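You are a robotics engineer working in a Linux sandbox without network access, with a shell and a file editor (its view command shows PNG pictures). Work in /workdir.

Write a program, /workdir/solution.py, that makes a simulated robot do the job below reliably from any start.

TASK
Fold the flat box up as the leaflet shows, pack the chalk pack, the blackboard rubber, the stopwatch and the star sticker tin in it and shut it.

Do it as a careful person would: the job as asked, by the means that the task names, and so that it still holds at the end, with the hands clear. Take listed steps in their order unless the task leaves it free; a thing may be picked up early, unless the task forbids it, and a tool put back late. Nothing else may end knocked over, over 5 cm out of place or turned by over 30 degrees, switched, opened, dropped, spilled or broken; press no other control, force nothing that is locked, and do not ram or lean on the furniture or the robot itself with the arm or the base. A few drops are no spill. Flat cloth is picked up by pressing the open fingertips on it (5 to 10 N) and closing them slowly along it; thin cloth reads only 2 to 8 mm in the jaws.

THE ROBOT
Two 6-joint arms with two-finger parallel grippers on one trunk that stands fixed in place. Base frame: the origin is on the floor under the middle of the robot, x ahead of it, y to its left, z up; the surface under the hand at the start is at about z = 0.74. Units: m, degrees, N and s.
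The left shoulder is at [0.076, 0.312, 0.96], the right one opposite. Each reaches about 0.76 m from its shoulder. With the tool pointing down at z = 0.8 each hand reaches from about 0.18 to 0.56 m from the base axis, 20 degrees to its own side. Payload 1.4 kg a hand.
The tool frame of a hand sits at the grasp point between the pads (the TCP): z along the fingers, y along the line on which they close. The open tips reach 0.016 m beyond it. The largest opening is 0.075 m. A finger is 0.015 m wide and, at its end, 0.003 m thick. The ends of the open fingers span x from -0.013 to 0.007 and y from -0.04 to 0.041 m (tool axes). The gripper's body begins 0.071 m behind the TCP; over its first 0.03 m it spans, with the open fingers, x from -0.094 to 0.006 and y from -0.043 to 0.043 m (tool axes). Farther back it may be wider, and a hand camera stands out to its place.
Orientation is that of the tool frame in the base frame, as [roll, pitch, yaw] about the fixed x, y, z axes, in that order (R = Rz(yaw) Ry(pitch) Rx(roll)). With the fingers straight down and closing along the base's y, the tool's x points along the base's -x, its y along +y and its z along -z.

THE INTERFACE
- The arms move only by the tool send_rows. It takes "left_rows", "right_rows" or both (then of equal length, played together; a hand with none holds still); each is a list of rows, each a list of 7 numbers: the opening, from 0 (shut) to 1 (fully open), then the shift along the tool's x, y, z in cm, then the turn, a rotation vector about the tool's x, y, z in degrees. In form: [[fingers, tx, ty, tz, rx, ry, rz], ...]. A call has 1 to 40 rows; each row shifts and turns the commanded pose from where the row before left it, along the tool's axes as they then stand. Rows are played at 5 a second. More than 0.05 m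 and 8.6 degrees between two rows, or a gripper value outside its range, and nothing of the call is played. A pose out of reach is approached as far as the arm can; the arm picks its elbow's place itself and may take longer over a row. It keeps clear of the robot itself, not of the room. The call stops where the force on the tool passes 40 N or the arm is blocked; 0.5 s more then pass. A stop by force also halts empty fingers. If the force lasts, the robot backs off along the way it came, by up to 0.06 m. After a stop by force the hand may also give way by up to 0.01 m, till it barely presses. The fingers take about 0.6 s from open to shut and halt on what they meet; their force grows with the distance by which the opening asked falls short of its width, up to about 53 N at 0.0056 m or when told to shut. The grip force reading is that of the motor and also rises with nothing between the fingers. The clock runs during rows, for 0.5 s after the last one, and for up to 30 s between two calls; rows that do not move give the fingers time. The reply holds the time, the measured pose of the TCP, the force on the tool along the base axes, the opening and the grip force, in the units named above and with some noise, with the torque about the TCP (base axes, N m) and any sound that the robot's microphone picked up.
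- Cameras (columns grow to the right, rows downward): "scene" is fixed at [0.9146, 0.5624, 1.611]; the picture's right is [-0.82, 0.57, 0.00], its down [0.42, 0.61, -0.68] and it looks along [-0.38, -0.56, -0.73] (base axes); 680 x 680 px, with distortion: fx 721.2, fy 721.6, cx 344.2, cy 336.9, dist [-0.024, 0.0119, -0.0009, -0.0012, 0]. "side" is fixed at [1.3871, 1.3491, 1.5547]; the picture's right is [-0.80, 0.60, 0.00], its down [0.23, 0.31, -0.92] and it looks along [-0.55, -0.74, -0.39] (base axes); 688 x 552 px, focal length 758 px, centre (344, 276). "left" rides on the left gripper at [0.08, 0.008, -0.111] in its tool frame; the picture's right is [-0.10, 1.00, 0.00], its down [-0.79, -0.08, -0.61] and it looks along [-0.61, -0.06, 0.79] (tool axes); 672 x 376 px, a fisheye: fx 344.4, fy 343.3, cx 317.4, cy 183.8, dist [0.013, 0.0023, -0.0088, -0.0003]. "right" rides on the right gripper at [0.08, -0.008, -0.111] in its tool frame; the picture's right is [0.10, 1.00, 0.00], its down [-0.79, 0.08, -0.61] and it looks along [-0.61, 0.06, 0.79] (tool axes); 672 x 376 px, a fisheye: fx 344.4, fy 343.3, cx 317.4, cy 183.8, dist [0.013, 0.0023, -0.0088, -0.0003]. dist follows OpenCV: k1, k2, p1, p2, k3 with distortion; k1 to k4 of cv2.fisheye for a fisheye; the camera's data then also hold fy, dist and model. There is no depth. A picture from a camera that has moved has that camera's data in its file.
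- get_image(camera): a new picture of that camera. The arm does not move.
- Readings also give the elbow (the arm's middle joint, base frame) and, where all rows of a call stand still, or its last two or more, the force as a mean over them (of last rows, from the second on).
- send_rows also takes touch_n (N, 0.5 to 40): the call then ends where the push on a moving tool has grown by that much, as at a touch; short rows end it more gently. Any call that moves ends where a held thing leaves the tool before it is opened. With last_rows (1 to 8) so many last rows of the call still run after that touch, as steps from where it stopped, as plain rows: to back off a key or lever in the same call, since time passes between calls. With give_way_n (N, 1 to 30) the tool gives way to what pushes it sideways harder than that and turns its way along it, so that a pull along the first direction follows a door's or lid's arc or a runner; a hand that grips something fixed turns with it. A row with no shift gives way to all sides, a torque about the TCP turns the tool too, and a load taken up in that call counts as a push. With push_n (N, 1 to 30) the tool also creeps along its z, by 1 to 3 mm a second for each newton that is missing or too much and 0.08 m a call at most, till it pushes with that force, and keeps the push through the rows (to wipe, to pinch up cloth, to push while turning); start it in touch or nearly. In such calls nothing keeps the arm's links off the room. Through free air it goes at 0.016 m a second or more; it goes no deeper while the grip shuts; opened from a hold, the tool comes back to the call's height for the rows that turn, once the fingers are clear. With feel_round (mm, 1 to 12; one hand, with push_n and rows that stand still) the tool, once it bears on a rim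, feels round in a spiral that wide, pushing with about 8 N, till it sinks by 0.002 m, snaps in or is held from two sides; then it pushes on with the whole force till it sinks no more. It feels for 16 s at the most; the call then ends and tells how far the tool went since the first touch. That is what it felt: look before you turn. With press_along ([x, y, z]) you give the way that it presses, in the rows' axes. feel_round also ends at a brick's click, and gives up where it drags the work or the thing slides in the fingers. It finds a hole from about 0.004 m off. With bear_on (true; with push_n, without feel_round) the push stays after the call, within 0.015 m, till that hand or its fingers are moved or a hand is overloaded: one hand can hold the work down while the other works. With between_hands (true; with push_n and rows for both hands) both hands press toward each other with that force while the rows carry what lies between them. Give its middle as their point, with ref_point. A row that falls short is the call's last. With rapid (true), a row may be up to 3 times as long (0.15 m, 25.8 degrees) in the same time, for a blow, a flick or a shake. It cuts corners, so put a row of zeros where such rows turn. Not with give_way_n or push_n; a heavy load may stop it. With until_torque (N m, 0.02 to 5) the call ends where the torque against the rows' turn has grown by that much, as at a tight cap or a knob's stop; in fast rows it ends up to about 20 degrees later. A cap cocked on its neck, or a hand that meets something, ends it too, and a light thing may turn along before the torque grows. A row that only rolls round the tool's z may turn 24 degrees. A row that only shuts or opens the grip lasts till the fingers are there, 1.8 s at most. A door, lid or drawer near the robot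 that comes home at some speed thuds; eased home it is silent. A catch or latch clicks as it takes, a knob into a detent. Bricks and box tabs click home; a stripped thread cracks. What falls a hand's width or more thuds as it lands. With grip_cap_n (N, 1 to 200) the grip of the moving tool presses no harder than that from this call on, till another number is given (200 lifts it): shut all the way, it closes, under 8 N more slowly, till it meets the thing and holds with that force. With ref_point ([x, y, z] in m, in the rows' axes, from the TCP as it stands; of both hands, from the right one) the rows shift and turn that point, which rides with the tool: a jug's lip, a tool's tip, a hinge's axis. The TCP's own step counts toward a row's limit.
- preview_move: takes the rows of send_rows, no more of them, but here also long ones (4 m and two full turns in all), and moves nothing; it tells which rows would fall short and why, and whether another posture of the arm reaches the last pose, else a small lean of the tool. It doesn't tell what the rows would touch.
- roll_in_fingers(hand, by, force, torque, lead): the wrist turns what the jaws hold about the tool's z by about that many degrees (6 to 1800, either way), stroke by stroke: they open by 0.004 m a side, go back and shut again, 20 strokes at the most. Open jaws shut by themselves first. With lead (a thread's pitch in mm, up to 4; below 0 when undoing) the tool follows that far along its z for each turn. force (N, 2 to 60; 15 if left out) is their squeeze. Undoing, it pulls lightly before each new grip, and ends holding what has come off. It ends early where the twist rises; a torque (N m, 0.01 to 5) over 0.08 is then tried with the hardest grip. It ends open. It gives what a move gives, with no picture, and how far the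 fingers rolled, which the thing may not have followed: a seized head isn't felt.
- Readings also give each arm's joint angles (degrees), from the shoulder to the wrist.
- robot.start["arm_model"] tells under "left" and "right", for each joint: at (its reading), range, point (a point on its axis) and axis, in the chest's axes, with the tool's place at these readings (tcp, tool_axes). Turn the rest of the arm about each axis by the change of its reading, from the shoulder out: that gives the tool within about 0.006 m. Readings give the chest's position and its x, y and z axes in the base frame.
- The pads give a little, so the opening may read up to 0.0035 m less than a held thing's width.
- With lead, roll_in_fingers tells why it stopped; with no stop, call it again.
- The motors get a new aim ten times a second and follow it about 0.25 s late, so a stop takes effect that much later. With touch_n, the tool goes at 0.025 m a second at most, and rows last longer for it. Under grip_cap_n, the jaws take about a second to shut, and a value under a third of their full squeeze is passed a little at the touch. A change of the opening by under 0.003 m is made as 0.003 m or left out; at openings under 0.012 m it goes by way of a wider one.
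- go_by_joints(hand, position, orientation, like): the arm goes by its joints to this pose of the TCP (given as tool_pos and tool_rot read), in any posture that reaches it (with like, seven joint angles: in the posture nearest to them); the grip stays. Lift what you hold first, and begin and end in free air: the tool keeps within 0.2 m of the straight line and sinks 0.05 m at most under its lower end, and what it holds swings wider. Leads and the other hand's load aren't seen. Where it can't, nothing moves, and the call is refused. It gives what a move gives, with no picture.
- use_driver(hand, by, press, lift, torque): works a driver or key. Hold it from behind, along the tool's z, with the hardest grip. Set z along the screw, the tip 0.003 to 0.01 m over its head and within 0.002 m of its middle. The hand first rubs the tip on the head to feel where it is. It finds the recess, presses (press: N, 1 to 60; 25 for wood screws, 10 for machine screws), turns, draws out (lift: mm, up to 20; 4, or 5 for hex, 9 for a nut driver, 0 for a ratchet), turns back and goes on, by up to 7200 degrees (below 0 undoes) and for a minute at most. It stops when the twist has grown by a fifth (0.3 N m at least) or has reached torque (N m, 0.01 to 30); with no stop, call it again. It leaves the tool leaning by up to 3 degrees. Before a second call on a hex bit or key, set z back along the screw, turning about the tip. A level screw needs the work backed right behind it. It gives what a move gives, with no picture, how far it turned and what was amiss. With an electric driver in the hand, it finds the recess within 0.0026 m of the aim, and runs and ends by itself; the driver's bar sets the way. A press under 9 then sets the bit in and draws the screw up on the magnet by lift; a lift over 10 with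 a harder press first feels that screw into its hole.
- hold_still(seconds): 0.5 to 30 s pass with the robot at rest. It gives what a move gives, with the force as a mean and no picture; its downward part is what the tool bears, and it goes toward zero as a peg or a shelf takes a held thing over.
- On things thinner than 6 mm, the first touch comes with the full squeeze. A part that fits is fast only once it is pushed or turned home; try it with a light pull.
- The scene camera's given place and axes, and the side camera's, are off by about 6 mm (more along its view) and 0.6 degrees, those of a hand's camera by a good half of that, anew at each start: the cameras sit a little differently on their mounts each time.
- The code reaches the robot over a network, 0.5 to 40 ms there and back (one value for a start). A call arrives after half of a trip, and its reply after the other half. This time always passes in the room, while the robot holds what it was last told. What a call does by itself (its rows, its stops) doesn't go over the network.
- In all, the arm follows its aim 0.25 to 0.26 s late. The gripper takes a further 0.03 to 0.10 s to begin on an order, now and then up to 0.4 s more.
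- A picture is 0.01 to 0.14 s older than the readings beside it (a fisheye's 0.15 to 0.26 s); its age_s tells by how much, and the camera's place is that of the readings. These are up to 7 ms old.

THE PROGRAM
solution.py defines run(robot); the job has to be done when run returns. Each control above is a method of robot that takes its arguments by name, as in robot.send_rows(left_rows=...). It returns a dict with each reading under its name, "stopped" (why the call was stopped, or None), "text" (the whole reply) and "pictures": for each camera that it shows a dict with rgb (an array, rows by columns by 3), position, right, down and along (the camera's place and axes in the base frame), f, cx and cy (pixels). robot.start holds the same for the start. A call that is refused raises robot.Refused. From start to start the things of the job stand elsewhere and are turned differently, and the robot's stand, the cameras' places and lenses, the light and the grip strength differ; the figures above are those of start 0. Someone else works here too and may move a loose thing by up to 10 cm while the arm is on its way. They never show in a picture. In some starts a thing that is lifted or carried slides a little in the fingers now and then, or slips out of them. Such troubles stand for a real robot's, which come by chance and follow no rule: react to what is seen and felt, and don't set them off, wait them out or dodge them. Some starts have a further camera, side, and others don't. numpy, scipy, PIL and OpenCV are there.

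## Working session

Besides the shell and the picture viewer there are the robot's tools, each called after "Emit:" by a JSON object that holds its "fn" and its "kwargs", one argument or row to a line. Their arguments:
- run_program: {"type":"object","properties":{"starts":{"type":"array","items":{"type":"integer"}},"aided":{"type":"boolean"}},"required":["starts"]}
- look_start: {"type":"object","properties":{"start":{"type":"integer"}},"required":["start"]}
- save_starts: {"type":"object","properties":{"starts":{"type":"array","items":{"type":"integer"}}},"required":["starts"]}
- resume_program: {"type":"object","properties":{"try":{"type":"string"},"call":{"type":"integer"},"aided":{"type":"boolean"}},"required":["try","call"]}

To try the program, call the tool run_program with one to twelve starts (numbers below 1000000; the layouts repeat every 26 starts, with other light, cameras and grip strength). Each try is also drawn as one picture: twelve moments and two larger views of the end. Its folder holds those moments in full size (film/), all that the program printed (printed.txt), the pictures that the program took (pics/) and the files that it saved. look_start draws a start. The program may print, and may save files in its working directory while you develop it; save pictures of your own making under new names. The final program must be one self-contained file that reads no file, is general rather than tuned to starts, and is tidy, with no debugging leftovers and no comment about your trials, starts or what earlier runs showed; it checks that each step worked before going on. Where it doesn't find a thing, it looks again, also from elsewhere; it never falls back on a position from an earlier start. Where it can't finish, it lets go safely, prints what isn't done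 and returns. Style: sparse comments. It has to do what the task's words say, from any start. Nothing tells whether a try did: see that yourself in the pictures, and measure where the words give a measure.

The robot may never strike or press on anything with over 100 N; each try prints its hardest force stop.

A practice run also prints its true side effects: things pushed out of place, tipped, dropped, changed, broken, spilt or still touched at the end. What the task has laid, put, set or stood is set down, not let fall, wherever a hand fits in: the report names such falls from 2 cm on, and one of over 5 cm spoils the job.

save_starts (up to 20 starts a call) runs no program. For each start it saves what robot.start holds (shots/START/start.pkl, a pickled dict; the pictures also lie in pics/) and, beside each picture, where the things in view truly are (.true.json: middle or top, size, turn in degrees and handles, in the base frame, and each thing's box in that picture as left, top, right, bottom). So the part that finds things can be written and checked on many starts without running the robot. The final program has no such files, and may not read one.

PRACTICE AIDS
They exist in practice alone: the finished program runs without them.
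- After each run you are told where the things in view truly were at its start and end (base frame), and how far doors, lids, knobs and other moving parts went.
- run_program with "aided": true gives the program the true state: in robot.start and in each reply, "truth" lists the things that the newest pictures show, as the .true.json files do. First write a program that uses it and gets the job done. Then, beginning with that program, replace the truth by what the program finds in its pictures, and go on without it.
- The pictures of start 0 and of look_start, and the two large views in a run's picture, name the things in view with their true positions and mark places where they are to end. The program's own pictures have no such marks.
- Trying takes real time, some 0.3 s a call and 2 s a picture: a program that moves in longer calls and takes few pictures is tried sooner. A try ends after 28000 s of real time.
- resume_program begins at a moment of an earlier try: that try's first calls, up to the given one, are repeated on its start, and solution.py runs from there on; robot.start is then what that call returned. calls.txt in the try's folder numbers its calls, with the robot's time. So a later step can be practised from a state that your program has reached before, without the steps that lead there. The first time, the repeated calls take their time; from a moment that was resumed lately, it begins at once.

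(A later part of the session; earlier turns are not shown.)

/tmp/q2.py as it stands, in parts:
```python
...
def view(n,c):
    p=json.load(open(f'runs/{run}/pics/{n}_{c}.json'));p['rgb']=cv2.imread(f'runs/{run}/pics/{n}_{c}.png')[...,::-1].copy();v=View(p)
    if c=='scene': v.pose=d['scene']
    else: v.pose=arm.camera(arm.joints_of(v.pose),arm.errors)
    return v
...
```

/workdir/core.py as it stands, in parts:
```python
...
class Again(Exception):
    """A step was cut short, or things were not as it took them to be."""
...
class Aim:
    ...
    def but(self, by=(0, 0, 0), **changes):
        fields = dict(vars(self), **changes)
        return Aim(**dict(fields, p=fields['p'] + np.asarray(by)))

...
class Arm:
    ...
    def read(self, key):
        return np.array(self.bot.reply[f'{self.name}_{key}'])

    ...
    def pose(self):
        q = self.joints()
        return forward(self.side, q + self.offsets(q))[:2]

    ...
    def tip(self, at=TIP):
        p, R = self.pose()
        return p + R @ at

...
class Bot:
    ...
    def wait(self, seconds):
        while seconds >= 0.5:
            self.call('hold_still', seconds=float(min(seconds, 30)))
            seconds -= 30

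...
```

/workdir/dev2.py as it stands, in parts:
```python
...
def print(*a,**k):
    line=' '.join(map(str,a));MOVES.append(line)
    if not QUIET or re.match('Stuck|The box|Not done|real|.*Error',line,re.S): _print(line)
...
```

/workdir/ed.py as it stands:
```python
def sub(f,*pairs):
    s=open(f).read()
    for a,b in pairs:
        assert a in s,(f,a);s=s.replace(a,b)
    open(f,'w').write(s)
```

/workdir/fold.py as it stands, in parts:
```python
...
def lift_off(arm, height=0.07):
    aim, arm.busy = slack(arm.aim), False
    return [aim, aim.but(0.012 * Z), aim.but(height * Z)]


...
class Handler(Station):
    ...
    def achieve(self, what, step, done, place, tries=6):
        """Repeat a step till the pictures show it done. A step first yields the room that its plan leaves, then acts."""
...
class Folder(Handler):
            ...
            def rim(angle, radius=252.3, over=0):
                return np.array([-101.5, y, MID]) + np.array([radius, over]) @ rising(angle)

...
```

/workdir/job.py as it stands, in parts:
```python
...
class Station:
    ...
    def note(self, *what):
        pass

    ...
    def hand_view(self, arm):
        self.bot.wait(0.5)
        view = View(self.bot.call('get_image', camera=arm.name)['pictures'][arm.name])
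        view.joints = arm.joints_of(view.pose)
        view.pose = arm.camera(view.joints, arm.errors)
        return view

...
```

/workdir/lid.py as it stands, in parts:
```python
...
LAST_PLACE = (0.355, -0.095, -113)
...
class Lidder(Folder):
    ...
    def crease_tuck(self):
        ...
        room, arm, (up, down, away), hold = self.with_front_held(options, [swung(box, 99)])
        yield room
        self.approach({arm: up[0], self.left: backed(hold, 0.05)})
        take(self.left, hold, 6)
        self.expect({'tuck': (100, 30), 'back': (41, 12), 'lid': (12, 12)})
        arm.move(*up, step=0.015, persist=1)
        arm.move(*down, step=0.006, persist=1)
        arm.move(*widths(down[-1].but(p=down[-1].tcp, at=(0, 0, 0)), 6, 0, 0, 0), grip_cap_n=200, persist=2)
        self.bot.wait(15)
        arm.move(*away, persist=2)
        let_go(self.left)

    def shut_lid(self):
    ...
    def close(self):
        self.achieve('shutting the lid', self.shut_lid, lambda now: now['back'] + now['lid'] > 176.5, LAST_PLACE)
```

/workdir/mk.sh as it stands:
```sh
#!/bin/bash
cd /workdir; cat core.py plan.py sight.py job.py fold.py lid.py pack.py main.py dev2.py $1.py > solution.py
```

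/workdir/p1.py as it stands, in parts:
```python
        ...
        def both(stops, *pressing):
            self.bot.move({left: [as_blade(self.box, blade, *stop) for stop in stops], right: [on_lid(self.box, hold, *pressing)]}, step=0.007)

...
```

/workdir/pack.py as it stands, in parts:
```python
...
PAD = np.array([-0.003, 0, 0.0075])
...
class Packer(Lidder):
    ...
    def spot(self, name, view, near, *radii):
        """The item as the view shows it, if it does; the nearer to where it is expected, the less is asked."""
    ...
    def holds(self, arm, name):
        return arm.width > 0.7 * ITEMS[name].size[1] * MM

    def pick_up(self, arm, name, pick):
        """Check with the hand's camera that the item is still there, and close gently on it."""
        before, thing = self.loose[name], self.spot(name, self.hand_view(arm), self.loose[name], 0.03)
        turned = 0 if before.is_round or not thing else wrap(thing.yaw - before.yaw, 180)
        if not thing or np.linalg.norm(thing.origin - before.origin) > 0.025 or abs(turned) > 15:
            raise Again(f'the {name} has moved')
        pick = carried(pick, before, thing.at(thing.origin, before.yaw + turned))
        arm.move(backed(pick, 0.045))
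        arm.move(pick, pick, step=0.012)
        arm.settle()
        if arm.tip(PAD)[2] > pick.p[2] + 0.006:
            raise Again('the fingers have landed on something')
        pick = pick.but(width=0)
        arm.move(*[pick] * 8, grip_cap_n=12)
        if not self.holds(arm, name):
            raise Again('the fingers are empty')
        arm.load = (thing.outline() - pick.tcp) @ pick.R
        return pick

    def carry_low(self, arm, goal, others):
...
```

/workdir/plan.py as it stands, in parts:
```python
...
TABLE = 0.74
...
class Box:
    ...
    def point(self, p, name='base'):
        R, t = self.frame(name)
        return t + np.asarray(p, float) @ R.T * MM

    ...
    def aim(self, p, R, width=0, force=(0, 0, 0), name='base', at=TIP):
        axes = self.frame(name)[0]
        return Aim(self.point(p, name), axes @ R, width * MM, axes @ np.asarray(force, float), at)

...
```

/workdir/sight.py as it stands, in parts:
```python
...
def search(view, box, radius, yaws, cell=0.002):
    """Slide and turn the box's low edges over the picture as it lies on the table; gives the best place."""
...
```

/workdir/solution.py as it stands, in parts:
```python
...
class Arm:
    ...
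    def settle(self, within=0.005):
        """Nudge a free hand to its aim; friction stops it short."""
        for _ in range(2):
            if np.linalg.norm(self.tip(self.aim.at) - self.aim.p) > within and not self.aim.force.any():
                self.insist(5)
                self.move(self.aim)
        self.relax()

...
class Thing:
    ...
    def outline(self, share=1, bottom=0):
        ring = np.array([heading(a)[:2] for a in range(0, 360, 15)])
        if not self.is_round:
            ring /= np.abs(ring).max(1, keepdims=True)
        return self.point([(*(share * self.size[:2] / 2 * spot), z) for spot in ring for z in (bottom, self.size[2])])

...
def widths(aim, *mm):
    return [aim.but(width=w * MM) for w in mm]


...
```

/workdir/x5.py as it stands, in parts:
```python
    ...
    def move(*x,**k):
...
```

```bash
cd /workdir && python - <<'E'
import re,glob
for f in sorted(glob.glob('runs/09[0-4]_*/moves.txt')):
    L=open(f).read().split('\n');o=[];rim=[]
    for i,l in enumerate(L):
        m=re.search(r'\|([lr]) \((-?\d+),(-?\d+),(-?\d+)\)(e\([-\d,]+\))? F\((-?\d+),(-?\d+),(-?\d+)\) w(\d+)',l)
        if not m: continue
        x,y,z,w=int(m[2]),int(m[3]),int(m[4]),int(m[9])
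        if 38<w<52 and z<28 and abs(x)<70 and abs(y)<50: o.append(f'{z}/{m[8]}')
        if w in(25,26) and z<8 and int(m[8])>2: rim.append(f'{m[1]}{z}/{m[8]}')
    print(f[5:16],' '.join(o),'| rim',' '.join(rim), '| empty',sum('fingers are empty' in l or 'left the tool;' in l and l.startswith('    stop') for l in L[[i for i,l in enumerate(L+['packing']) if l.startswith('packing')][0]:]))
E
```

```text
090_start52 23/6 23/6 22/5 19/5 | rim l1/4 l2/3 | empty 0
090_start53 18/6 26/0 15/6 18/4 20/8 | rim r4/7 l-1/5 | empty 0
090_start57 22/5 19/4 15/5 18/4 | rim l0/6 l1/6 | empty 0
090_start58  | rim r6/8 l3/6 l3/6 | empty 0
090_start59  | rim  | empty 0
090_start61  | rim r5/6 | empty 0
090_start62 19/6 19/6 17/3 22/7 | rim l1/5 | empty 0
090_start73 23/6 24/8 15/4 17/5 | rim l0/4 l0/6 l1/3 | empty 0
092_start53 20/6 18/6 20/5 22/7 | rim r3/6 | empty 0
092_start58 18/5 23/6 18/6 16/5 | rim r6/8 l2/6 l2/4 l2/4 | empty 0
092_start59 26/6 20/6 15/4 21/6 | rim l-4/4 | empty 0
092_start61 20/6 19/6 20/5 20/5 | rim r5/8 l1/5 l2/4 l1/4 | empty 0
092_start62 21/5 18/5 18/4 22/8 | rim l1/5 l2/3 | empty 0
092_start74 20/5 27/1 17/4 14/4 18/5 | rim r3/10 l2/6 | empty 1
092_start76 17/4 27/2 14/4 27/1 13/4 25/2 15/4 | rim r6/7 | empty 0
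092_start89 21/4 17/6 18/4 21/7 | rim l3/6 l3/8 | empty 1
093_start80 17/3 13/4 12/2 26/0 13/4 | rim l4/6 l4/7 l3/6 | empty 1
093_start81 19/5 26/0 12/3 18/7 18/4 | rim l2/5 l2/5 | empty 1
093_start82 21/6 26/2 22/7 15/5 16/5 | rim l1/5 l2/6 | empty 0
093_start86 22/6 26/0 14/4 16/6 26/1 12/5 | rim  | empty 1
093_start90 22/5 24/8 18/5 19/6 | rim l0/6 l1/5 | empty 0
093_start91 25/7 22/5 17/3 16/6 | rim l-1/5 l0/6 | empty 1
093_start92 18/5 25/1 11/3 14/4 11/3 | rim l3/5 l4/7 | empty 0
093_start98 25/6 23/8 18/4 26/2 15/8 | rim l1/6 | empty 0
094_start75 20/5 17/5 27/1 14/6 13/5 | rim l2/4 l2/5 l3/4 l2/5 | empty 0
094_start77 23/7 16/5 22/6 20/8 | rim l1/3 l-1/3 | empty 0
094_start93 23/5 24/6 20/6 17/5 | rim r4/6 l1/4 | empty 3
094_start94 21/7 21/6 16/2 14/4 | rim r5/4 r4/7 l3/3 l2/6 | empty 0
094_start95 18/5 21/6 17/5 14/5 | rim l1/6 l2/4 l2/5 | empty 0
094_start96 16/4 15/4 13/3 12/4 | rim  | empty 0
094_start97 24/7 22/7 22/5 20/6 | rim l0/3 l1/4 | empty 0
094_start99 21/6 24/7 18/4 21/6 | rim l-1/3 | empty 1
```

```bash
cd /workdir && python - <<'E'
from ed import sub
sub('pack.py',('''        before, thing = self.loose[name], self.spot(name, self.hand_view(arm), self.loose[name], 0.03)
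''','''        before, view = self.loose[name], self.hand_view(arm)
        thing = self.spot(name, view, before, 0.03)
'''),('''            raise Again('the fingers have landed on something')
        pick = pick.but(width=0)
''','''            raise Again('the fingers have landed on something')
        # A hand that is higher than it reads has also seen the item too near: feel for the floor and correct both.
        arm.move(pick.but(-0.01 * Z), step=0.004)
        ray, too_high = thing.point(thing.size * Z) - view.pose[0], np.clip(pick.p[2] - 0.003 - arm.tip(PAD)[2], 0, 0.008)
        self.note('high', too_high)
        arm.move(pick.but(ray * too_high / -ray[2]))
        pick = arm.aim.but(width=0)
'''))
sub('lid.py',('''        self.bot.wait(15)
        self.right.move(*lift_off(self.right))
''','''        self.bot.wait(15)
        self.seated = self.right.tip(self.right.aim.at)[2] < TABLE + 0.052
        self.right.move(*lift_off(self.right))
'''),('''        self.achieve('shutting the lid', self.shut_lid, lambda now: now['back'] + now['lid'] > 176.5, LAST_PLACE)''',
'''        self.seated = False
        self.achieve('shutting the lid', self.shut_lid, lambda now: self.seated and now['back'] + now['lid'] > 176.5, LAST_PLACE)'''))
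E
python - <<'E'
import re,glob
for f in sorted(glob.glob('/workdir/runs/09[0-4]_*/moves.txt')):
    L=open(f).read().split('\n');i=[i for i,l in enumerate(L) if l.startswith('shutting')]
    if not i: continue
    o=[m[1]+'/'+m[2] for l in L[i[0]:] if (m:=re.search(r'\|r \(-?\d+,-?\d+,(\d+)\)\S* F\(-?\d+,-?\d+,(\d\d)\)',l)) and int(m[2])>17]
    print(f[14:25],*o[-1:],end='; ')
E
```

```text
090_start52 45/24; 090_start53 85/24; 090_start57 45/24; 090_start62 45/25; 090_start73 44/26; 092_start53 46/25; 092_start58 45/26; 092_start59 46/25; 092_start61 47/26; 092_start62 45/25; 092_start74 45/24; 092_start76 46/26; 092_start89 47/25; 093_start80 46/24; 093_start81 46/25; 093_start82 45/24; 093_start86 47/25; 093_start90 45/26; 093_start91 45/23; 093_start92 45/24; 093_start98 45/26; 094_start75 46/26; 094_start77 45/26; 094_start93 45/22; 094_start94 45/26; 094_start95 46/24; 094_start96 52/26; 094_start97 45/25; 094_start99 55/33; 
```

```bash
cd /workdir && python - <<'E'
from ed import sub
sub('pack.py',('''        arm.move(pick.but(ray * too_high / -ray[2]))
        pick = arm.aim.but(width=0)
        arm.move(*[pick] * 8, grip_cap_n=12)
        if not self.holds(arm, name):
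            raise Again('the fingers are empty')
        arm.load = (thing.outline() - pick.tcp) @ pick.R
        return pick
''','''        arm.move(pick.but(ray * too_high / -ray[2]))
        arm.settle()
        arm.move(*widths(arm.aim, *[0] * 8), grip_cap_n=12)
        if not self.holds(arm, name):
            raise Again('the fingers are empty')
        arm.load = (thing.outline() - pick.tcp) @ pick.R
        return arm.aim
'''))
sub('lid.py',('TABLE + 0.052','TABLE + 0.05'))
E
./mk.sh x4; export OMP_NUM_THREADS=1 OPENBLAS_NUM_THREADS=1; python -c "import ast;ast.parse(open('solution.py').read())"
```

```text
(no output)
```

Emit:
{"fn": "run_program", "kwargs": {
  "starts": [99,96,93,104,109,53,100,101],
  "aided": true
}}

```text
start 99: the program ran to its end; ended at 1464 s after 1090 calls; force stops 0; side effects: none; picture: runs/102_start99/film.png
truly, at the start (base frame, m): flat box middle [0.382, -0.114, 0.741], turned -128.0 degrees; chalk pack middle [0.654, 0.284, 0.754], turned -44.0 degrees; flat box inside top [0.383, -0.115, 0.743], turned -128.0 degrees; blackboard rubber middle [0.587, 0.219, 0.754], turned -51.0 degrees; stopwatch middle [0.732, 0.202, 0.753], turned -37.0 degrees; star sticker tin middle [0.661, 0.138, 0.753], turned -62.0 degrees; flat box front wall middle [0.294, -0.046, 0.741], turned to -0.0 degrees (shut 90.0, open 0.0); flat box right side middle [0.305, -0.214, 0.741], turned to 0.0 degrees (shut 90.0, open 0.0); flat box right front ear middle [0.216, -0.145, 0.741], turned to -0.0 degrees (shut 90.0, open 0.0); flat box wall top middle [0.272, -0.029, 0.741], turned to -0.0 degrees (shut 90.0, open 0.0); flat box inner wall middle [0.25, -0.013, 0.741], turned to -0.0 degrees (shut 90.0, open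 0.0); flat box back wall middle [0.47, -0.182, 0.741], turned to -0.0 degrees (shut 90.0, open 0.0); flat box right back ear middle [0.393, -0.282, 0.741], turned to 0.0 degrees (shut 90.0, open 0.0); flat box left side middle [0.459, -0.015, 0.741], turned to 0.0 degrees (shut 90.0, open 0.0); flat box left front ear middle [0.37, 0.054, 0.741], turned to -0.0 degrees (shut 90.0, open 0.0); flat box left back ear middle [0.547, -0.082, 0.741], turned to 0.0 degrees (shut 90.0, open 0.0)
truly, at the end (base frame, m): flat box middle [0.348, -0.107, 0.741], turned -120.0 degrees; chalk pack middle [0.339, -0.06, 0.753], turned -120.0 degrees; flat box inside top [0.35, -0.108, 0.743], turned -120.0 degrees; blackboard rubber middle [0.395, -0.091, 0.753], turned 60.0 degrees; stopwatch middle [0.304, -0.143, 0.752], turned -110.0 degrees; star sticker tin middle [0.355, -0.168, 0.752], turned -114.0 degrees; flat box right back ear middle [0.384, -0.213, 0.766], turned to 90.3 degrees (shut 90.0, open 0.0); flat box right side middle [0.298, -0.196, 0.766], turned to 90.2 degrees (shut 90.0, open 0.0); flat box right lid wing middle [0.302, -0.193, 0.768], turned to 87.9 degrees (shut 90.0, open 0.0); flat box back wall middle [0.423, -0.15, 0.766], turned to 90.5 degrees (shut 90.0, open 0.0); flat box lid middle [0.352, -0.11, 0.787], turned to 92.2 degrees (shut 90.0, open 0.0); flat box right front ear middle [0.24, -0.129, 0.766], turned to 89.6 degrees (shut 90.0, open 0.0); flat box wall top middle [0.275, -0.066, 0.791], turned to 82.2 degrees (shut 90.0, open 0.0); flat box lid flap middle [0.286, -0.072, 0.763], turned to 103.2 degrees (shut 90.0, open 0.0); flat box left back ear middle [0.457, -0.084, 0.766], turned to 90.5 degrees (shut 90.0, open 0.0);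 flat box inner wall middle [0.279, -0.068, 0.767], turned to 96.9 degrees (shut 90.0, open 0.0)
truly, parts that move: flat box front wall turns from 90 (shut) to 0 (open) degrees: -0 at the start, -1.9 to 90.6 on the way, 89.5 at the end; flat box right side turns from 90 (shut) to 0 (open) degrees: 0 at the start, 0 to 149.3 on the way, 90.2 at the end; flat box right front ear turns from 90 (shut) to 0 (open) degrees: -0 at the start, -39.2 to 139.7 on the way, 89.6 at the end; flat box wall top turns from 90 (shut) to 0 (open) degrees: -0 at the start, -0.2 to 98.5 on the way, 82.2 at the end; flat box inner wall turns from 90 (shut) to 0 (open) degrees: -0 at the start, -0 to 100.1 on the way, 96.9 at the end; flat box back wall turns from 90 (shut) to 0 (open) degrees: -0 at the start, -0 to 90.5 on the way, 90.5 at the end; flat box right back ear turns from 90 (shut) to 0 (open) degrees: 0 at the start, -39.2 to 151.9 on the way, 90.3 at the end; flat box left side turns from 90 (shut) to 0 (open) degrees: 0 at the start, 0 to 159.9 on the way, 90.2 at the end
The box is folded, packed and shut.
real s 1975 cpu 176  rfe:c lfe:! rbe:! fw:c fw:c bw:c t:c lw:c sst:cs! sl:s

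start 96: the program ran to its end; ended at 1687 s after 1181 calls; force stops 1, the hardest at 40 N; side effects: none; picture: runs/102_start96/film.png
truly, at the start (base frame, m): flat box middle [0.328, 0.156, 0.741], turned -100.0 degrees; chalk pack middle [0.406, 0.564, 0.754], turned 15.0 degrees; flat box inside top [0.33, 0.156, 0.743], turned -100.0 degrees; blackboard rubber middle [0.427, 0.473, 0.754], turned 8.0 degrees; stopwatch middle [0.517, 0.587, 0.753], turned 22.0 degrees; star sticker tin middle [0.535, 0.494, 0.753], turned -3.0 degrees; flat box right side middle [0.306, 0.032, 0.741], turned to 0.0 degrees (shut 90.0, open 0.0); flat box right front ear middle [0.195, 0.052, 0.741], turned to -0.0 degrees (shut 90.0, open 0.0); flat box right back ear middle [0.415, 0.013, 0.741], turned to 0.0 degrees (shut 90.0, open 0.0); flat box front wall middle [0.219, 0.176, 0.741], turned to -0.0 degrees (shut 90.0, open 0.0); flat box wall top middle [0.191, 0.181, 0.741], turned to -0.0 degrees (shut 90.0, open 0.0); flat box inner wall middle [0.165, 0.186, 0.741], turned to -0.0 degrees (shut 90.0, open 0.0); flat box back wall middle [0.438, 0.137, 0.741], turned to -0.0 degrees (shut 90.0, open 0.0); flat box right lid wing middle [0.525, 0.003, 0.741], turned to 0.0 degrees (shut 90.0, open 0.0); flat box left side middle [0.351, 0.281, 0.741], turned to 0.0 degrees (shut 90.0, open 0.0); flat box left front ear middle [0.24, 0.3, 0.741], turned to -0.0 degrees (shut 90.0, open 0.0)
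truly, at the end (base frame, m): flat box middle [0.34, -0.097, 0.741], turned -117.0 degrees; chalk pack middle [0.333, -0.051, 0.753], turned -117.0 degrees; flat box inside top [0.342, -0.097, 0.743], turned -117.0 degrees; blackboard rubber middle [0.391, -0.08, 0.753], turned -117.0 degrees; stopwatch middle [0.295, -0.136, 0.752], turned -129.0 degrees; star sticker tin middle [0.349, -0.157, 0.752], turned -111.0 degrees; flat box right back ear middle [0.38, -0.2, 0.766], turned to 90.4 degrees (shut 90.0, open 0.0); desk things tray middle [0.467, 0.527, 0.746], turned 12.0 degrees; flat box right side middle [0.294, -0.187, 0.766], turned to 90.3 degrees (shut 90.0, open 0.0); flat box right lid wing middle [0.298, -0.185, 0.768], turned to 87.9 degrees (shut 90.0, open 0.0); flat box back wall middle [0.417, -0.136, 0.766], turned to 90.5 degrees (shut 90.0, open 0.0); flat box lid middle [0.344, -0.099, 0.787], turned to 92.2 degrees (shut 90.0, open 0.0); flat box wall top middle [0.266, -0.059, 0.791], turned to 82.7 degrees (shut 90.0, open 0.0); flat box lid flap middle [0.277, -0.064, 0.763], turned to 103.3 degrees (shut 90.0, open 0.0); flat box inner wall middle [0.269, -0.06, 0.767], turned to 96.4 degrees (shut 90.0, open 0.0); flat box front wall middle [0.263, -0.057, 0.766], turned to 89.5 degrees (shut 90.0, open 0.0)
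truly, parts that move: flat box right side turns from 90 (shut) to 0 (open) degrees: 0 at the start, 0 to 149.3 on the way, 90.3 at the end; flat box right front ear turns from 90 (shut) to 0 (open) degrees: -0 at the start, -39.4 to 139.6 on the way, 89.6 at the end; flat box right back ear turns from 90 (shut) to 0 (open) degrees: 0 at the start, -39.4 to 152.5 on the way, 90.4 at the end; flat box front wall turns from 90 (shut) to 0 (open) degrees: -0 at the start, -1.4 to 90.6 on the way, 89.5 at the end; flat box wall top turns from 90 (shut) to 0 (open) degrees: -0 at the start, -0.1 to 98.4 on the way, 82.7 at the end; flat box inner wall turns from 90 (shut) to 0 (open) degrees: -0 at the start, -0 to 99.8 on the way, 96.4 at the end; flat box back wall turns from 90 (shut) to 0 (open) degrees: -0 at the start, -1.9 to 90.5 on the way, 90.5 at the end; flat box right lid wing turns from 90 (shut) to 0 (open) degrees: 0 at the start, -0.1 to 118.1 on the way, 87.9 at the end
The box is folded, packed and shut.
real s 2216 cpu 203  lb:ddd rs:c rfe:c! lfe:! rbe:c lbe:c fw:c bw:c rw:cc t:c ct:c lw:c sst:c

start 93: the program ran to its end; ended at 1534 s after 1100 calls; force stops 0; side effects: none; picture: runs/102_start93/film.png
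truly, at the start (base frame, m): flat box middle [0.372, -0.145, 0.741], turned -139.0 degrees; chalk pack middle [0.554, 0.128, 0.754], turned -7.0 degrees; flat box inside top [0.373, -0.146, 0.743], turned -139.0 degrees; blackboard rubber middle [0.54, 0.036, 0.754], turned -14.0 degrees; stopwatch middle [0.666, 0.11, 0.753], turned 0.0 degrees; star sticker tin middle [0.648, 0.016, 0.753], turned -25.0 degrees; flat box front wall middle [0.299, -0.06, 0.741], turned to -0.0 degrees (shut 90.0, open 0.0); flat box wall top middle [0.281, -0.039, 0.741], turned to -0.0 degrees (shut 90.0, open 0.0); flat box right side middle [0.276, -0.227, 0.741], turned to 0.0 degrees (shut 90.0, open 0.0); flat box right front ear middle [0.203, -0.142, 0.741], turned to -0.0 degrees (shut 90.0, open 0.0); flat box inner wall middle [0.263, -0.019, 0.741], turned to -0.0 degrees (shut 90.0, open 0.0); flat box left front ear middle [0.394, 0.023, 0.741], turned to -0.0 degrees (shut 90.0, open 0.0); flat box back wall middle [0.444, -0.229, 0.741], turned to -0.0 degrees (shut 90.0, open 0.0); flat box left side middle [0.467, -0.062, 0.741], turned to 0.0 degrees (shut 90.0, open 0.0); flat box right back ear middle [0.349, -0.311, 0.741], turned to 0.0 degrees (shut 90.0, open 0.0); flat box left back ear middle [0.539, -0.146, 0.741], turned to 0.0 degrees (shut 90.0, open 0.0)
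truly, at the end (base frame, m): flat box middle [0.357, -0.094, 0.741], turned -119.0 degrees; chalk pack middle [0.35, -0.047, 0.753], turned -119.0 degrees; flat box inside top [0.359, -0.094, 0.743], turned -119.0 degrees; blackboard rubber middle [0.409, -0.074, 0.753], turned 62.0 degrees; stopwatch middle [0.302, -0.123, 0.752], turned 64.0 degrees; star sticker tin middle [0.367, -0.158, 0.752], turned -58.0 degrees; flat box right back ear middle [0.395, -0.198, 0.766], turned to 90.0 degrees (shut 90.0, open 0.0); flat box right side middle [0.309, -0.183, 0.766], turned to 89.9 degrees (shut 90.0, open 0.0); flat box right lid wing middle [0.313, -0.18, 0.768], turned to 87.9 degrees (shut 90.0, open 0.0); leaflet middle [0.651, -0.491, 0.873], turned -140.0 degrees; flat box back wall middle [0.433, -0.135, 0.766], turned to 90.5 degrees (shut 90.0, open 0.0); flat box lid middle [0.361, -0.096, 0.787], turned to 92.2 degrees (shut 90.0, open 0.0); flat box right front ear middle [0.25, -0.117, 0.766], turned to 89.6 degrees (shut 90.0, open 0.0); flat box wall top middle [0.284, -0.054, 0.791], turned to 80.8 degrees (shut 90.0, open 0.0); flat box lid flap middle [0.295, -0.06, 0.763], turned to 103.3 degrees (shut 90.0, open 0.0); flat box left back ear middle [0.466, -0.069, 0.766], turned to 90.0 degrees (shut 90.0, open 0.0)
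truly, parts that move: flat box front wall turns from 90 (shut) to 0 (open) degrees: -0 at the start, -1 to 90.6 on the way, 89.5 at the end; flat box wall top turns from 90 (shut) to 0 (open) degrees: -0 at the start, -0.1 to 98.3 on the way, 80.8 at the end; flat box right side turns from 90 (shut) to 0 (open) degrees: 0 at the start, 0 to 147.2 on the way, 89.9 at the end; flat box right front ear turns from 90 (shut) to 0 (open) degrees: -0 at the start, -30.1 to 139.1 on the way, 89.6 at the end; flat box inner wall turns from 90 (shut) to 0 (open) degrees: -0 at the start, -0.1 to 110 on the way, 98.3 at the end; flat box left front ear turns from 90 (shut) to 0 (open) degrees: -0 at the start, -76.7 to 140.3 on the way, 89.6 at the end; flat box back wall turns from 90 (shut) to 0 (open) degrees: -0 at the start, -4.7 to 90.5 on the way, 90.5 at the end; flat box left side turns from 90 (shut) to 0 (open) degrees: 0 at the start, 0 to 160.2 on the way, 90.1 at the end
The box is folded, packed and shut.
real s 2109 cpu 172 s lb:d rfe:c! lfe:! lbe:c fw:c bw:c rw:c t:c lw:c sst:c sl:s

start 104: the program ran to its end; ended at 1553 s after 1133 calls; force stops 0; side effects: none; picture: runs/102_start104/film.png
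truly, at the start (base frame, m): flat box middle [0.31, -0.117, 0.741], turned -134.0 degrees; chalk pack middle [0.546, 0.171, 0.754], turned 45.0 degrees; flat box inside top [0.311, -0.119, 0.743], turned -134.0 degrees; blackboard rubber middle [0.61, 0.103, 0.754], turned 38.0 degrees; stopwatch middle [0.63, 0.247, 0.753], turned 52.0 degrees; star sticker tin middle [0.692, 0.176, 0.753], turned 27.0 degrees; flat box left side middle [0.398, -0.027, 0.741], turned to 0.0 degrees (shut 90.0, open 0.0); flat box front wall middle [0.23, -0.04, 0.741], turned to -0.0 degrees (shut 90.0, open 0.0); flat box back wall middle [0.389, -0.195, 0.741], turned to -0.0 degrees (shut 90.0, open 0.0); flat box wall top middle [0.21, -0.02, 0.741], turned to -0.0 degrees (shut 90.0, open 0.0); flat box left front ear middle [0.318, 0.051, 0.741], turned to -0.0 degrees (shut 90.0, open 0.0); flat box left back ear middle [0.477, -0.105, 0.741], turned to 0.0 degrees (shut 90.0, open 0.0); flat box inner wall middle [0.191, -0.001, 0.741], turned to -0.0 degrees (shut 90.0, open 0.0); flat box right side middle [0.222, -0.208, 0.741], turned to 0.0 degrees (shut 90.0, open 0.0); flat box right front ear middle [0.141, -0.129, 0.741], turned to -0.0 degrees (shut 90.0, open 0.0); flat box right back ear middle [0.301, -0.285, 0.741], turned to 0.0 degrees (shut 90.0, open 0.0)
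truly, at the end (base frame, m): flat box middle [0.344, -0.092, 0.741], turned -120.0 degrees; chalk pack middle [0.335, -0.049, 0.753], turned 61.0 degrees; flat box inside top [0.345, -0.093, 0.743], turned -120.0 degrees; blackboard rubber middle [0.394, -0.068, 0.753], turned -119.0 degrees; stopwatch middle [0.291, -0.119, 0.752], turned 65.0 degrees; star sticker tin middle [0.346, -0.153, 0.752], turned -50.0 degrees; flat box right back ear middle [0.38, -0.197, 0.766], turned to 90.0 degrees (shut 90.0, open 0.0); flat box right side middle [0.294, -0.18, 0.766], turned to 89.9 degrees (shut 90.0, open 0.0); flat box right lid wing middle [0.298, -0.178, 0.768], turned to 87.9 degrees (shut 90.0, open 0.0); flat box back wall middle [0.419, -0.134, 0.766], turned to 90.5 degrees (shut 90.0, open 0.0); flat box lid middle [0.348, -0.094, 0.787], turned to 92.2 degrees (shut 90.0, open 0.0); leaflet middle [0.701, -0.484, 0.873], turned -140.0 degrees; flat box right front ear middle [0.236, -0.113, 0.766], turned to 89.6 degrees (shut 90.0, open 0.0); flat box left back ear middle [0.453, -0.069, 0.766], turned to 90.0 degrees (shut 90.0, open 0.0); flat box wall top middle [0.271, -0.051, 0.791], turned to 81.8 degrees (shut 90.0, open 0.0); flat box lid flap middle [0.282, -0.057, 0.763], turned to 103.2 degrees (shut 90.0, open 0.0)
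truly, parts that move: flat box left side turns from 90 (shut) to 0 (open) degrees: 0 at the start, 0 to 160.3 on the way, 90.1 at the end; flat box front wall turns from 90 (shut) to 0 (open) degrees: -0 at the start, -1.8 to 90.6 on the way, 89.5 at the end; flat box back wall turns from 90 (shut) to 0 (open) degrees: -0 at the start, -7 to 90.5 on the way, 90.5 at the end; flat box wall top turns from 90 (shut) to 0 (open) degrees: -0 at the start, -0.1 to 98.5 on the way, 81.8 at the end; flat box left front ear turns from 90 (shut) to 0 (open) degrees: -0 at the start, -76.9 to 141 on the way, 89.6 at the end; flat box left back ear turns from 90 (shut) to 0 (open) degrees: 0 at the start, -76.9 to 152.2 on the way, 90 at the end; flat box inner wall turns from 90 (shut) to 0 (open) degrees: -0 at the start, -0 to 110 on the way, 97.2 at the end; flat box right side turns from 90 (shut) to 0 (open) degrees: 0 at the start, 0 to 147.3 on the way, 89.9 at the end
The box is folded, packed and shut.
real s 2060 cpu 174  lb:d rs:c rfe:c! lfe:! fw:c t:c lw:c sst:cs! br:s! sl:s

start 109: the program ran to its end; ended at 1648 s after 1197 calls; force stops 0; side effects: none; picture: runs/102_start109/film.png
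truly, at the start (base frame, m): flat box middle [0.289, -0.128, 0.741], turned -140.0 degrees; chalk pack middle [0.524, 0.028, 0.754], turned 48.0 degrees; flat box inside top [0.29, -0.13, 0.743], turned -140.0 degrees; blackboard rubber middle [0.591, -0.037, 0.754], turned 41.0 degrees; stopwatch middle [0.603, 0.108, 0.753], turned 55.0 degrees; star sticker tin middle [0.669, 0.04, 0.753], turned 30.0 degrees; flat box back wall middle [0.36, -0.214, 0.741], turned to -0.0 degrees (shut 90.0, open 0.0); flat box left front ear middle [0.314, 0.039, 0.741], turned to -0.0 degrees (shut 90.0, open 0.0); flat box left back ear middle [0.457, -0.133, 0.741], turned to 0.0 degrees (shut 90.0, open 0.0); flat box lid middle [0.428, -0.295, 0.741], turned to 0.0 degrees (shut 90.0, open 0.0); flat box right back ear middle [0.263, -0.294, 0.741], turned to 0.0 degrees (shut 90.0, open 0.0); flat box left side middle [0.386, -0.048, 0.741], turned to 0.0 degrees (shut 90.0, open 0.0); flat box right side middle [0.192, -0.209, 0.741], turned to 0.0 degrees (shut 90.0, open 0.0); flat box left lid wing middle [0.519, -0.224, 0.741], turned to 0.0 degrees (shut 90.0, open 0.0); flat box inner wall middle [0.183, 0.0, 0.741], turned to -0.0 degrees (shut 90.0, open 0.0); flat box right lid wing middle [0.341, -0.372, 0.741], turned to 0.0 degrees (shut 90.0, open 0.0)
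truly, at the end (base frame, m): flat box middle [0.352, -0.099, 0.741], turned -118.0 degrees; chalk pack middle [0.346, -0.051, 0.753], turned -118.0 degrees; flat box inside top [0.353, -0.1, 0.743], turned -118.0 degrees; blackboard rubber middle [0.403, -0.08, 0.753], turned -118.0 degrees; stopwatch middle [0.306, -0.125, 0.752], turned -57.0 degrees; star sticker tin middle [0.359, -0.16, 0.752], turned -56.0 degrees; flat box right back ear middle [0.39, -0.204, 0.766], turned to 90.0 degrees (shut 90.0, open 0.0); flat box right side middle [0.304, -0.189, 0.766], turned to 89.5 degrees (shut 90.0, open 0.0); flat box right lid wing middle [0.308, -0.186, 0.768], turned to 87.8 degrees (shut 90.0, open 0.0); flat box back wall middle [0.428, -0.14, 0.766], turned to 90.5 degrees (shut 90.0, open 0.0); flat box lid middle [0.356, -0.101, 0.787], turned to 92.2 degrees (shut 90.0, open 0.0); flat box right front ear middle [0.244, -0.124, 0.766], turned to 89.6 degrees (shut 90.0, open 0.0); flat box wall top middle [0.278, -0.06, 0.791], turned to 82.8 degrees (shut 90.0, open 0.0); flat box lid flap middle [0.289, -0.066, 0.763], turned to 103.3 degrees (shut 90.0, open 0.0); flat box inner wall middle [0.281, -0.062, 0.767], turned to 96.3 degrees (shut 90.0, open 0.0); flat box left back ear middle [0.46, -0.073, 0.766], turned to 90.4 degrees (shut 90.0, open 0.0)
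truly, parts that move: flat box back wall turns from 90 (shut) to 0 (open) degrees: -0 at the start, -3.8 to 90.5 on the way, 90.5 at the end; flat box left front ear turns from 90 (shut) to 0 (open) degrees: -0 at the start, -76.6 to 139.2 on the way, 89.6 at the end; flat box left back ear turns from 90 (shut) to 0 (open) degrees: 0 at the start, -76.6 to 152.9 on the way, 90.4 at the end; flat box lid turns from 90 (shut) to 0 (open) degrees: 0 at the start, -0.7 to 92.2 on the way, 92.2 at the end; flat box right back ear turns from 90 (shut) to 0 (open) degrees: 0 at the start, -28.1 to 152.3 on the way, 90 at the end; flat box left side turns from 90 (shut) to 0 (open) degrees: 0 at the start, 0 to 160.2 on the way, 90.5 at the end; flat box right side turns from 90 (shut) to 0 (open) degrees: 0 at the start, 0 to 146.8 on the way, 89.5 at the end; flat box left lid wing turns from 90 (shut) to 0 (open) degrees: 0 at the start, -0.6 to 117.8 on the way, 87.9 at the end
The box is folded, packed and shut.
real s 2270 cpu 186 s lb:dd rfe:c lfe:! lbe:c! fw:c fw:c bw:!! t:c lw:c sst:c sl:s

start 53: the program ran to its end; ended at 1531 s after 1146 calls; force stops 0; side effects: none; picture: runs/102_start53/film.png
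truly, at the start (base frame, m): flat box middle [0.276, -0.241, 0.741], turned -153.0 degrees; chalk pack middle [0.653, -0.048, 0.754], turned -158.0 degrees; flat box inside top [0.277, -0.242, 0.743], turned -153.0 degrees; blackboard rubber middle [0.621, 0.04, 0.754], turned -165.0 degrees; stopwatch middle [0.547, -0.086, 0.753], turned -151.0 degrees; star sticker tin middle [0.517, 0.004, 0.753], turned -176.0 degrees; flat box left side middle [0.389, -0.185, 0.741], turned to 0.0 degrees (shut 90.0, open 0.0); flat box back wall middle [0.326, -0.341, 0.741], turned to -0.0 degrees (shut 90.0, open 0.0); flat box left back ear middle [0.438, -0.284, 0.741], turned to 0.0 degrees (shut 90.0, open 0.0); flat box left front ear middle [0.338, -0.084, 0.741], turned to -0.0 degrees (shut 90.0, open 0.0); flat box front wall middle [0.226, -0.141, 0.741], turned to -0.0 degrees (shut 90.0, open 0.0); flat box lid middle [0.373, -0.435, 0.741], turned to 0.0 degrees (shut 90.0, open 0.0); flat box left lid wing middle [0.478, -0.386, 0.741], turned to 0.0 degrees (shut 90.0, open 0.0); flat box right side middle [0.163, -0.297, 0.741], turned to 0.0 degrees (shut 90.0, open 0.0); flat box right back ear middle [0.213, -0.396, 0.741], turned to 0.0 degrees (shut 90.0, open 0.0); flat box wall top middle [0.214, -0.116, 0.741], turned to -0.0 degrees (shut 90.0, open 0.0)
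truly, at the end (base frame, m): flat box middle [0.325, -0.1, 0.741], turned -118.0 degrees; chalk pack middle [0.322, -0.046, 0.753], turned 61.0 degrees; flat box inside top [0.327, -0.101, 0.743], turned -118.0 degrees; blackboard rubber middle [0.373, -0.086, 0.753], turned 62.0 degrees; stopwatch middle [0.282, -0.13, 0.752], turned -59.0 degrees; star sticker tin middle [0.331, -0.164, 0.752], turned 128.0 degrees; flat box right back ear middle [0.364, -0.205, 0.766], turned to 90.0 degrees (shut 90.0, open 0.0); flat box right side middle [0.278, -0.19, 0.766], turned to 90.0 degrees (shut 90.0, open 0.0); flat box right lid wing middle [0.281, -0.188, 0.768], turned to 87.9 degrees (shut 90.0, open 0.0); leaflet middle [0.643, -0.544, 0.873], turned -132.0 degrees; flat box back wall middle [0.402, -0.141, 0.766], turned to 90.5 degrees (shut 90.0, open 0.0); flat box lid middle [0.329, -0.102, 0.787], turned to 92.2 degrees (shut 90.0, open 0.0); flat box right front ear middle [0.218, -0.125, 0.766], turned to 89.6 degrees (shut 90.0, open 0.0); flat box wall top middle [0.251, -0.061, 0.791], turned to 81.6 degrees (shut 90.0, open 0.0); flat box left back ear middle [0.433, -0.074, 0.766], turned to 90.0 degrees (shut 90.0, open 0.0); flat box lid flap middle [0.262, -0.067, 0.763], turned to 103.3 degrees (shut 90.0, open 0.0)
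truly, parts that move: flat box left side turns from 90 (shut) to 0 (open) degrees: 0 at the start, 0 to 160.3 on the way, 90 at the end; flat box back wall turns from 90 (shut) to 0 (open) degrees: -0 at the start, -1.3 to 90.5 on the way, 90.5 at the end; flat box left back ear turns from 90 (shut) to 0 (open) degrees: 0 at the start, -77 to 149.9 on the way, 90 at the end; flat box left front ear turns from 90 (shut) to 0 (open) degrees: -0 at the start, -77.1 to 139.5 on the way, 89.6 at the end; flat box front wall turns from 90 (shut) to 0 (open) degrees: -0 at the start, -2.5 to 90.6 on the way, 89.5 at the end; flat box lid turns from 90 (shut) to 0 (open) degrees: 0 at the start, -1 to 92.2 on the way, 92.2 at the end; flat box left lid wing turns from 90 (shut) to 0 (open) degrees: 0 at the start, -0.3 to 118.1 on the way, 87.9 at the end; flat box right side turns from 90 (shut) to 0 (open) degrees: 0 at the start, 0 to 156.4 on the way, 90 at the end
The box is folded, packed and shut.
real s 2088 cpu 168 s lb:dd rs:c rfe:c! lfe:! bw:c t:c lw:c sst:c sl:cs

start 100: the program ran to its end; ended at 1573 s after 1175 calls; force stops 0; side effects: none; picture: runs/102_start100/film.png
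truly, at the start (base frame, m): flat box middle [0.338, -0.171, 0.741], turned -71.0 degrees; chalk pack middle [0.414, 0.233, 0.754], turned -53.0 degrees; flat box inside top [0.339, -0.171, 0.743], turned -71.0 degrees; blackboard rubber middle [0.338, 0.179, 0.754], turned -60.0 degrees; stopwatch middle [0.478, 0.14, 0.753], turned -46.0 degrees; star sticker tin middle [0.399, 0.087, 0.753], turned -71.0 degrees; flat box left side middle [0.296, -0.052, 0.741], turned to 0.0 degrees (shut 90.0, open 0.0); desk things tray middle [0.404, 0.163, 0.746], turned -56.0 degrees; flat box front wall middle [0.233, -0.208, 0.741], turned to -0.0 degrees (shut 90.0, open 0.0); flat box left front ear middle [0.19, -0.09, 0.741], turned to -0.0 degrees (shut 90.0, open 0.0); flat box back wall middle [0.442, -0.134, 0.741], turned to -0.0 degrees (shut 90.0, open 0.0); flat box wall top middle [0.206, -0.218, 0.741], turned to -0.0 degrees (shut 90.0, open 0.0); flat box left back ear middle [0.4, -0.016, 0.741], turned to 0.0 degrees (shut 90.0, open 0.0); flat box inner wall middle [0.181, -0.227, 0.741], turned to -0.0 degrees (shut 90.0, open 0.0); flat box right side middle [0.38, -0.29, 0.741], turned to 0.0 degrees (shut 90.0, open 0.0); flat box right front ear middle [0.274, -0.328, 0.741], turned to -0.0 degrees (shut 90.0, open 0.0)
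truly, at the end (base frame, m): flat box middle [0.347, -0.11, 0.741], turned -113.0 degrees; chalk pack middle [0.337, -0.063, 0.753], turned 67.0 degrees; flat box inside top [0.348, -0.11, 0.743], turned -113.0 degrees; blackboard rubber middle [0.392, -0.092, 0.753], turned -113.0 degrees; stopwatch middle [0.297, -0.146, 0.752], turned 71.0 degrees; star sticker tin middle [0.358, -0.165, 0.752], turned -107.0 degrees; flat box right back ear middle [0.394, -0.211, 0.766], turned to 90.0 degrees (shut 90.0, open 0.0); flat box right side middle [0.306, -0.203, 0.766], turned to 89.5 degrees (shut 90.0, open 0.0); flat box right lid wing middle [0.31, -0.2, 0.768], turned to 87.9 degrees (shut 90.0, open 0.0); flat box back wall middle [0.426, -0.144, 0.766], turned to 90.5 degrees (shut 90.0, open 0.0); desk things tray middle [0.412, 0.167, 0.746], turned -56.0 degrees; flat box lid middle [0.351, -0.111, 0.787], turned to 92.2 degrees (shut 90.0, open 0.0); flat box right front ear middle [0.241, -0.143, 0.766], turned to 89.6 degrees (shut 90.0, open 0.0); flat box wall top middle [0.27, -0.076, 0.791], turned to 82.9 degrees (shut 90.0, open 0.0); flat box lid flap middle [0.281, -0.081, 0.763], turned to 103.3 degrees (shut 90.0, open 0.0); flat box inner wall middle [0.273, -0.078, 0.767], turned to 96.2 degrees (shut 90.0, open 0.0)
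truly, parts that move: flat box left side turns from 90 (shut) to 0 (open) degrees: 0 at the start, 0 to 160.3 on the way, 90 at the end; flat box front wall turns from 90 (shut) to 0 (open) degrees: -0 at the start, -2.1 to 90.6 on the way, 89.5 at the end; flat box left front ear turns from 90 (shut) to 0 (open) degrees: -0 at the start, -76.8 to 138.9 on the way, 89.6 at the end; flat box back wall turns from 90 (shut) to 0 (open) degrees: -0 at the start, -7.5 to 90.5 on the way, 90.5 at the end; flat box wall top turns from 90 (shut) to 0 (open) degrees: -0 at the start, -0.1 to 98.5 on the way, 82.9 at the end; flat box left back ear turns from 90 (shut) to 0 (open) degrees: 0 at the start, -76.8 to 153.1 on the way, 90.3 at the end; flat box inner wall turns from 90 (shut) to 0 (open) degrees: -0 at the start, -0 to 108 on the way, 96.2 at the end; flat box right side turns from 90 (shut) to 0 (open) degrees: 0 at the start, 0 to 147.1 on the way, 89.5 at the end
The box is folded, packed and shut.
real s 2172 cpu 178 s lb:dddd rfe:c! lfe:! fw:c bw:c t:c lw:c sst:c sl:cs

start 101: the program ran to its end; ended at 1534 s after 1086 calls; force stops 0; side effects: none; picture: runs/102_start101/film.png
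truly, at the start (base frame, m): flat box middle [0.4, -0.201, 0.741], turned -106.0 degrees; chalk pack middle [0.541, 0.167, 0.754], turned 39.0 degrees; flat box inside top [0.401, -0.202, 0.743], turned -106.0 degrees; blackboard rubber middle [0.597, 0.093, 0.754], turned 32.0 degrees; stopwatch middle [0.632, 0.235, 0.753], turned 46.0 degrees; star sticker tin middle [0.687, 0.157, 0.753], turned 21.0 degrees; flat box front wall middle [0.293, -0.171, 0.741], turned to -0.0 degrees (shut 90.0, open 0.0); flat box wall top middle [0.266, -0.163, 0.741], turned to -0.0 degrees (shut 90.0, open 0.0); flat box inner wall middle [0.24, -0.156, 0.741], turned to -0.0 degrees (shut 90.0, open 0.0); flat box left side middle [0.434, -0.08, 0.741], turned to 0.0 degrees (shut 90.0, open 0.0); flat box left front ear middle [0.326, -0.049, 0.741], turned to -0.0 degrees (shut 90.0, open 0.0); flat box right side middle [0.365, -0.323, 0.741], turned to 0.0 degrees (shut 90.0, open 0.0); flat box right front ear middle [0.257, -0.292, 0.741], turned to -0.0 degrees (shut 90.0, open 0.0); flat box back wall middle [0.507, -0.232, 0.741], turned to -0.0 degrees (shut 90.0, open 0.0); flat box left back ear middle [0.541, -0.111, 0.741], turned to 0.0 degrees (shut 90.0, open 0.0); flat box right back ear middle [0.472, -0.353, 0.741], turned to 0.0 degrees (shut 90.0, open 0.0)
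truly, at the end (base frame, m): flat box middle [0.346, -0.091, 0.741], turned -118.0 degrees; chalk pack middle [0.336, -0.047, 0.753], turned 62.0 degrees; flat box inside top [0.348, -0.092, 0.743], turned -118.0 degrees; blackboard rubber middle [0.397, -0.071, 0.753], turned -118.0 degrees; stopwatch middle [0.295, -0.124, 0.752], turned 124.0 degrees; star sticker tin middle [0.352, -0.149, 0.752], turned -55.0 degrees; flat box right back ear middle [0.385, -0.196, 0.766], turned to 90.0 degrees (shut 90.0, open 0.0); flat box right side middle [0.298, -0.181, 0.766], turned to 90.2 degrees (shut 90.0, open 0.0); flat box right lid wing middle [0.302, -0.178, 0.768], turned to 87.9 degrees (shut 90.0, open 0.0); flat box back wall middle [0.422, -0.132, 0.766], turned to 90.5 degrees (shut 90.0, open 0.0); flat box lid middle [0.35, -0.093, 0.787], turned to 92.2 degrees (shut 90.0, open 0.0); flat box right front ear middle [0.238, -0.115, 0.766], turned to 89.6 degrees (shut 90.0, open 0.0); flat box wall top middle [0.272, -0.052, 0.791], turned to 82.3 degrees (shut 90.0, open 0.0); flat box lid flap middle [0.283, -0.058, 0.763], turned to 103.3 degrees (shut 90.0, open 0.0); leaflet middle [0.737, -0.512, 0.873], turned -141.0 degrees; flat box inner wall middle [0.276, -0.054, 0.767], turned to 96.8 degrees (shut 90.0, open 0.0)
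truly, parts that move: flat box front wall turns from 90 (shut) to 0 (open) degrees: -0 at the start, -0.5 to 90.6 on the way, 89.5 at the end; flat box wall top turns from 90 (shut) to 0 (open) degrees: -0 at the start, -0.1 to 98.6 on the way, 82.3 at the end; flat box inner wall turns from 90 (shut) to 0 (open) degrees: -0 at the start, -0 to 110.4 on the way, 96.8 at the end; flat box left side turns from 90 (shut) to 0 (open) degrees: 0 at the start, 0 to 160.1 on the way, 90.1 at the end; flat box left front ear turns from 90 (shut) to 0 (open) degrees: -0 at the start, -76.4 to 140 on the way, 89.6 at the end; flat box right side turns from 90 (shut) to 0 (open) degrees: 0 at the start, 0 to 152.9 on the way, 90.2 at the end; flat box right front ear turns from 90 (shut) to 0 (open) degrees: -0 at the start, -52.6 to 139 on the way, 89.6 at the end; flat box back wall turns from 90 (shut) to 0 (open) degrees: -0 at the start, -2.1 to 90.5 on the way, 90.5 at the end
The box is folded, packed and shut.
real s 2079 cpu 184  lb:d rfe:c! lfe:! fw:c bw:c t:c lw:c sst:cs! sl:s
```

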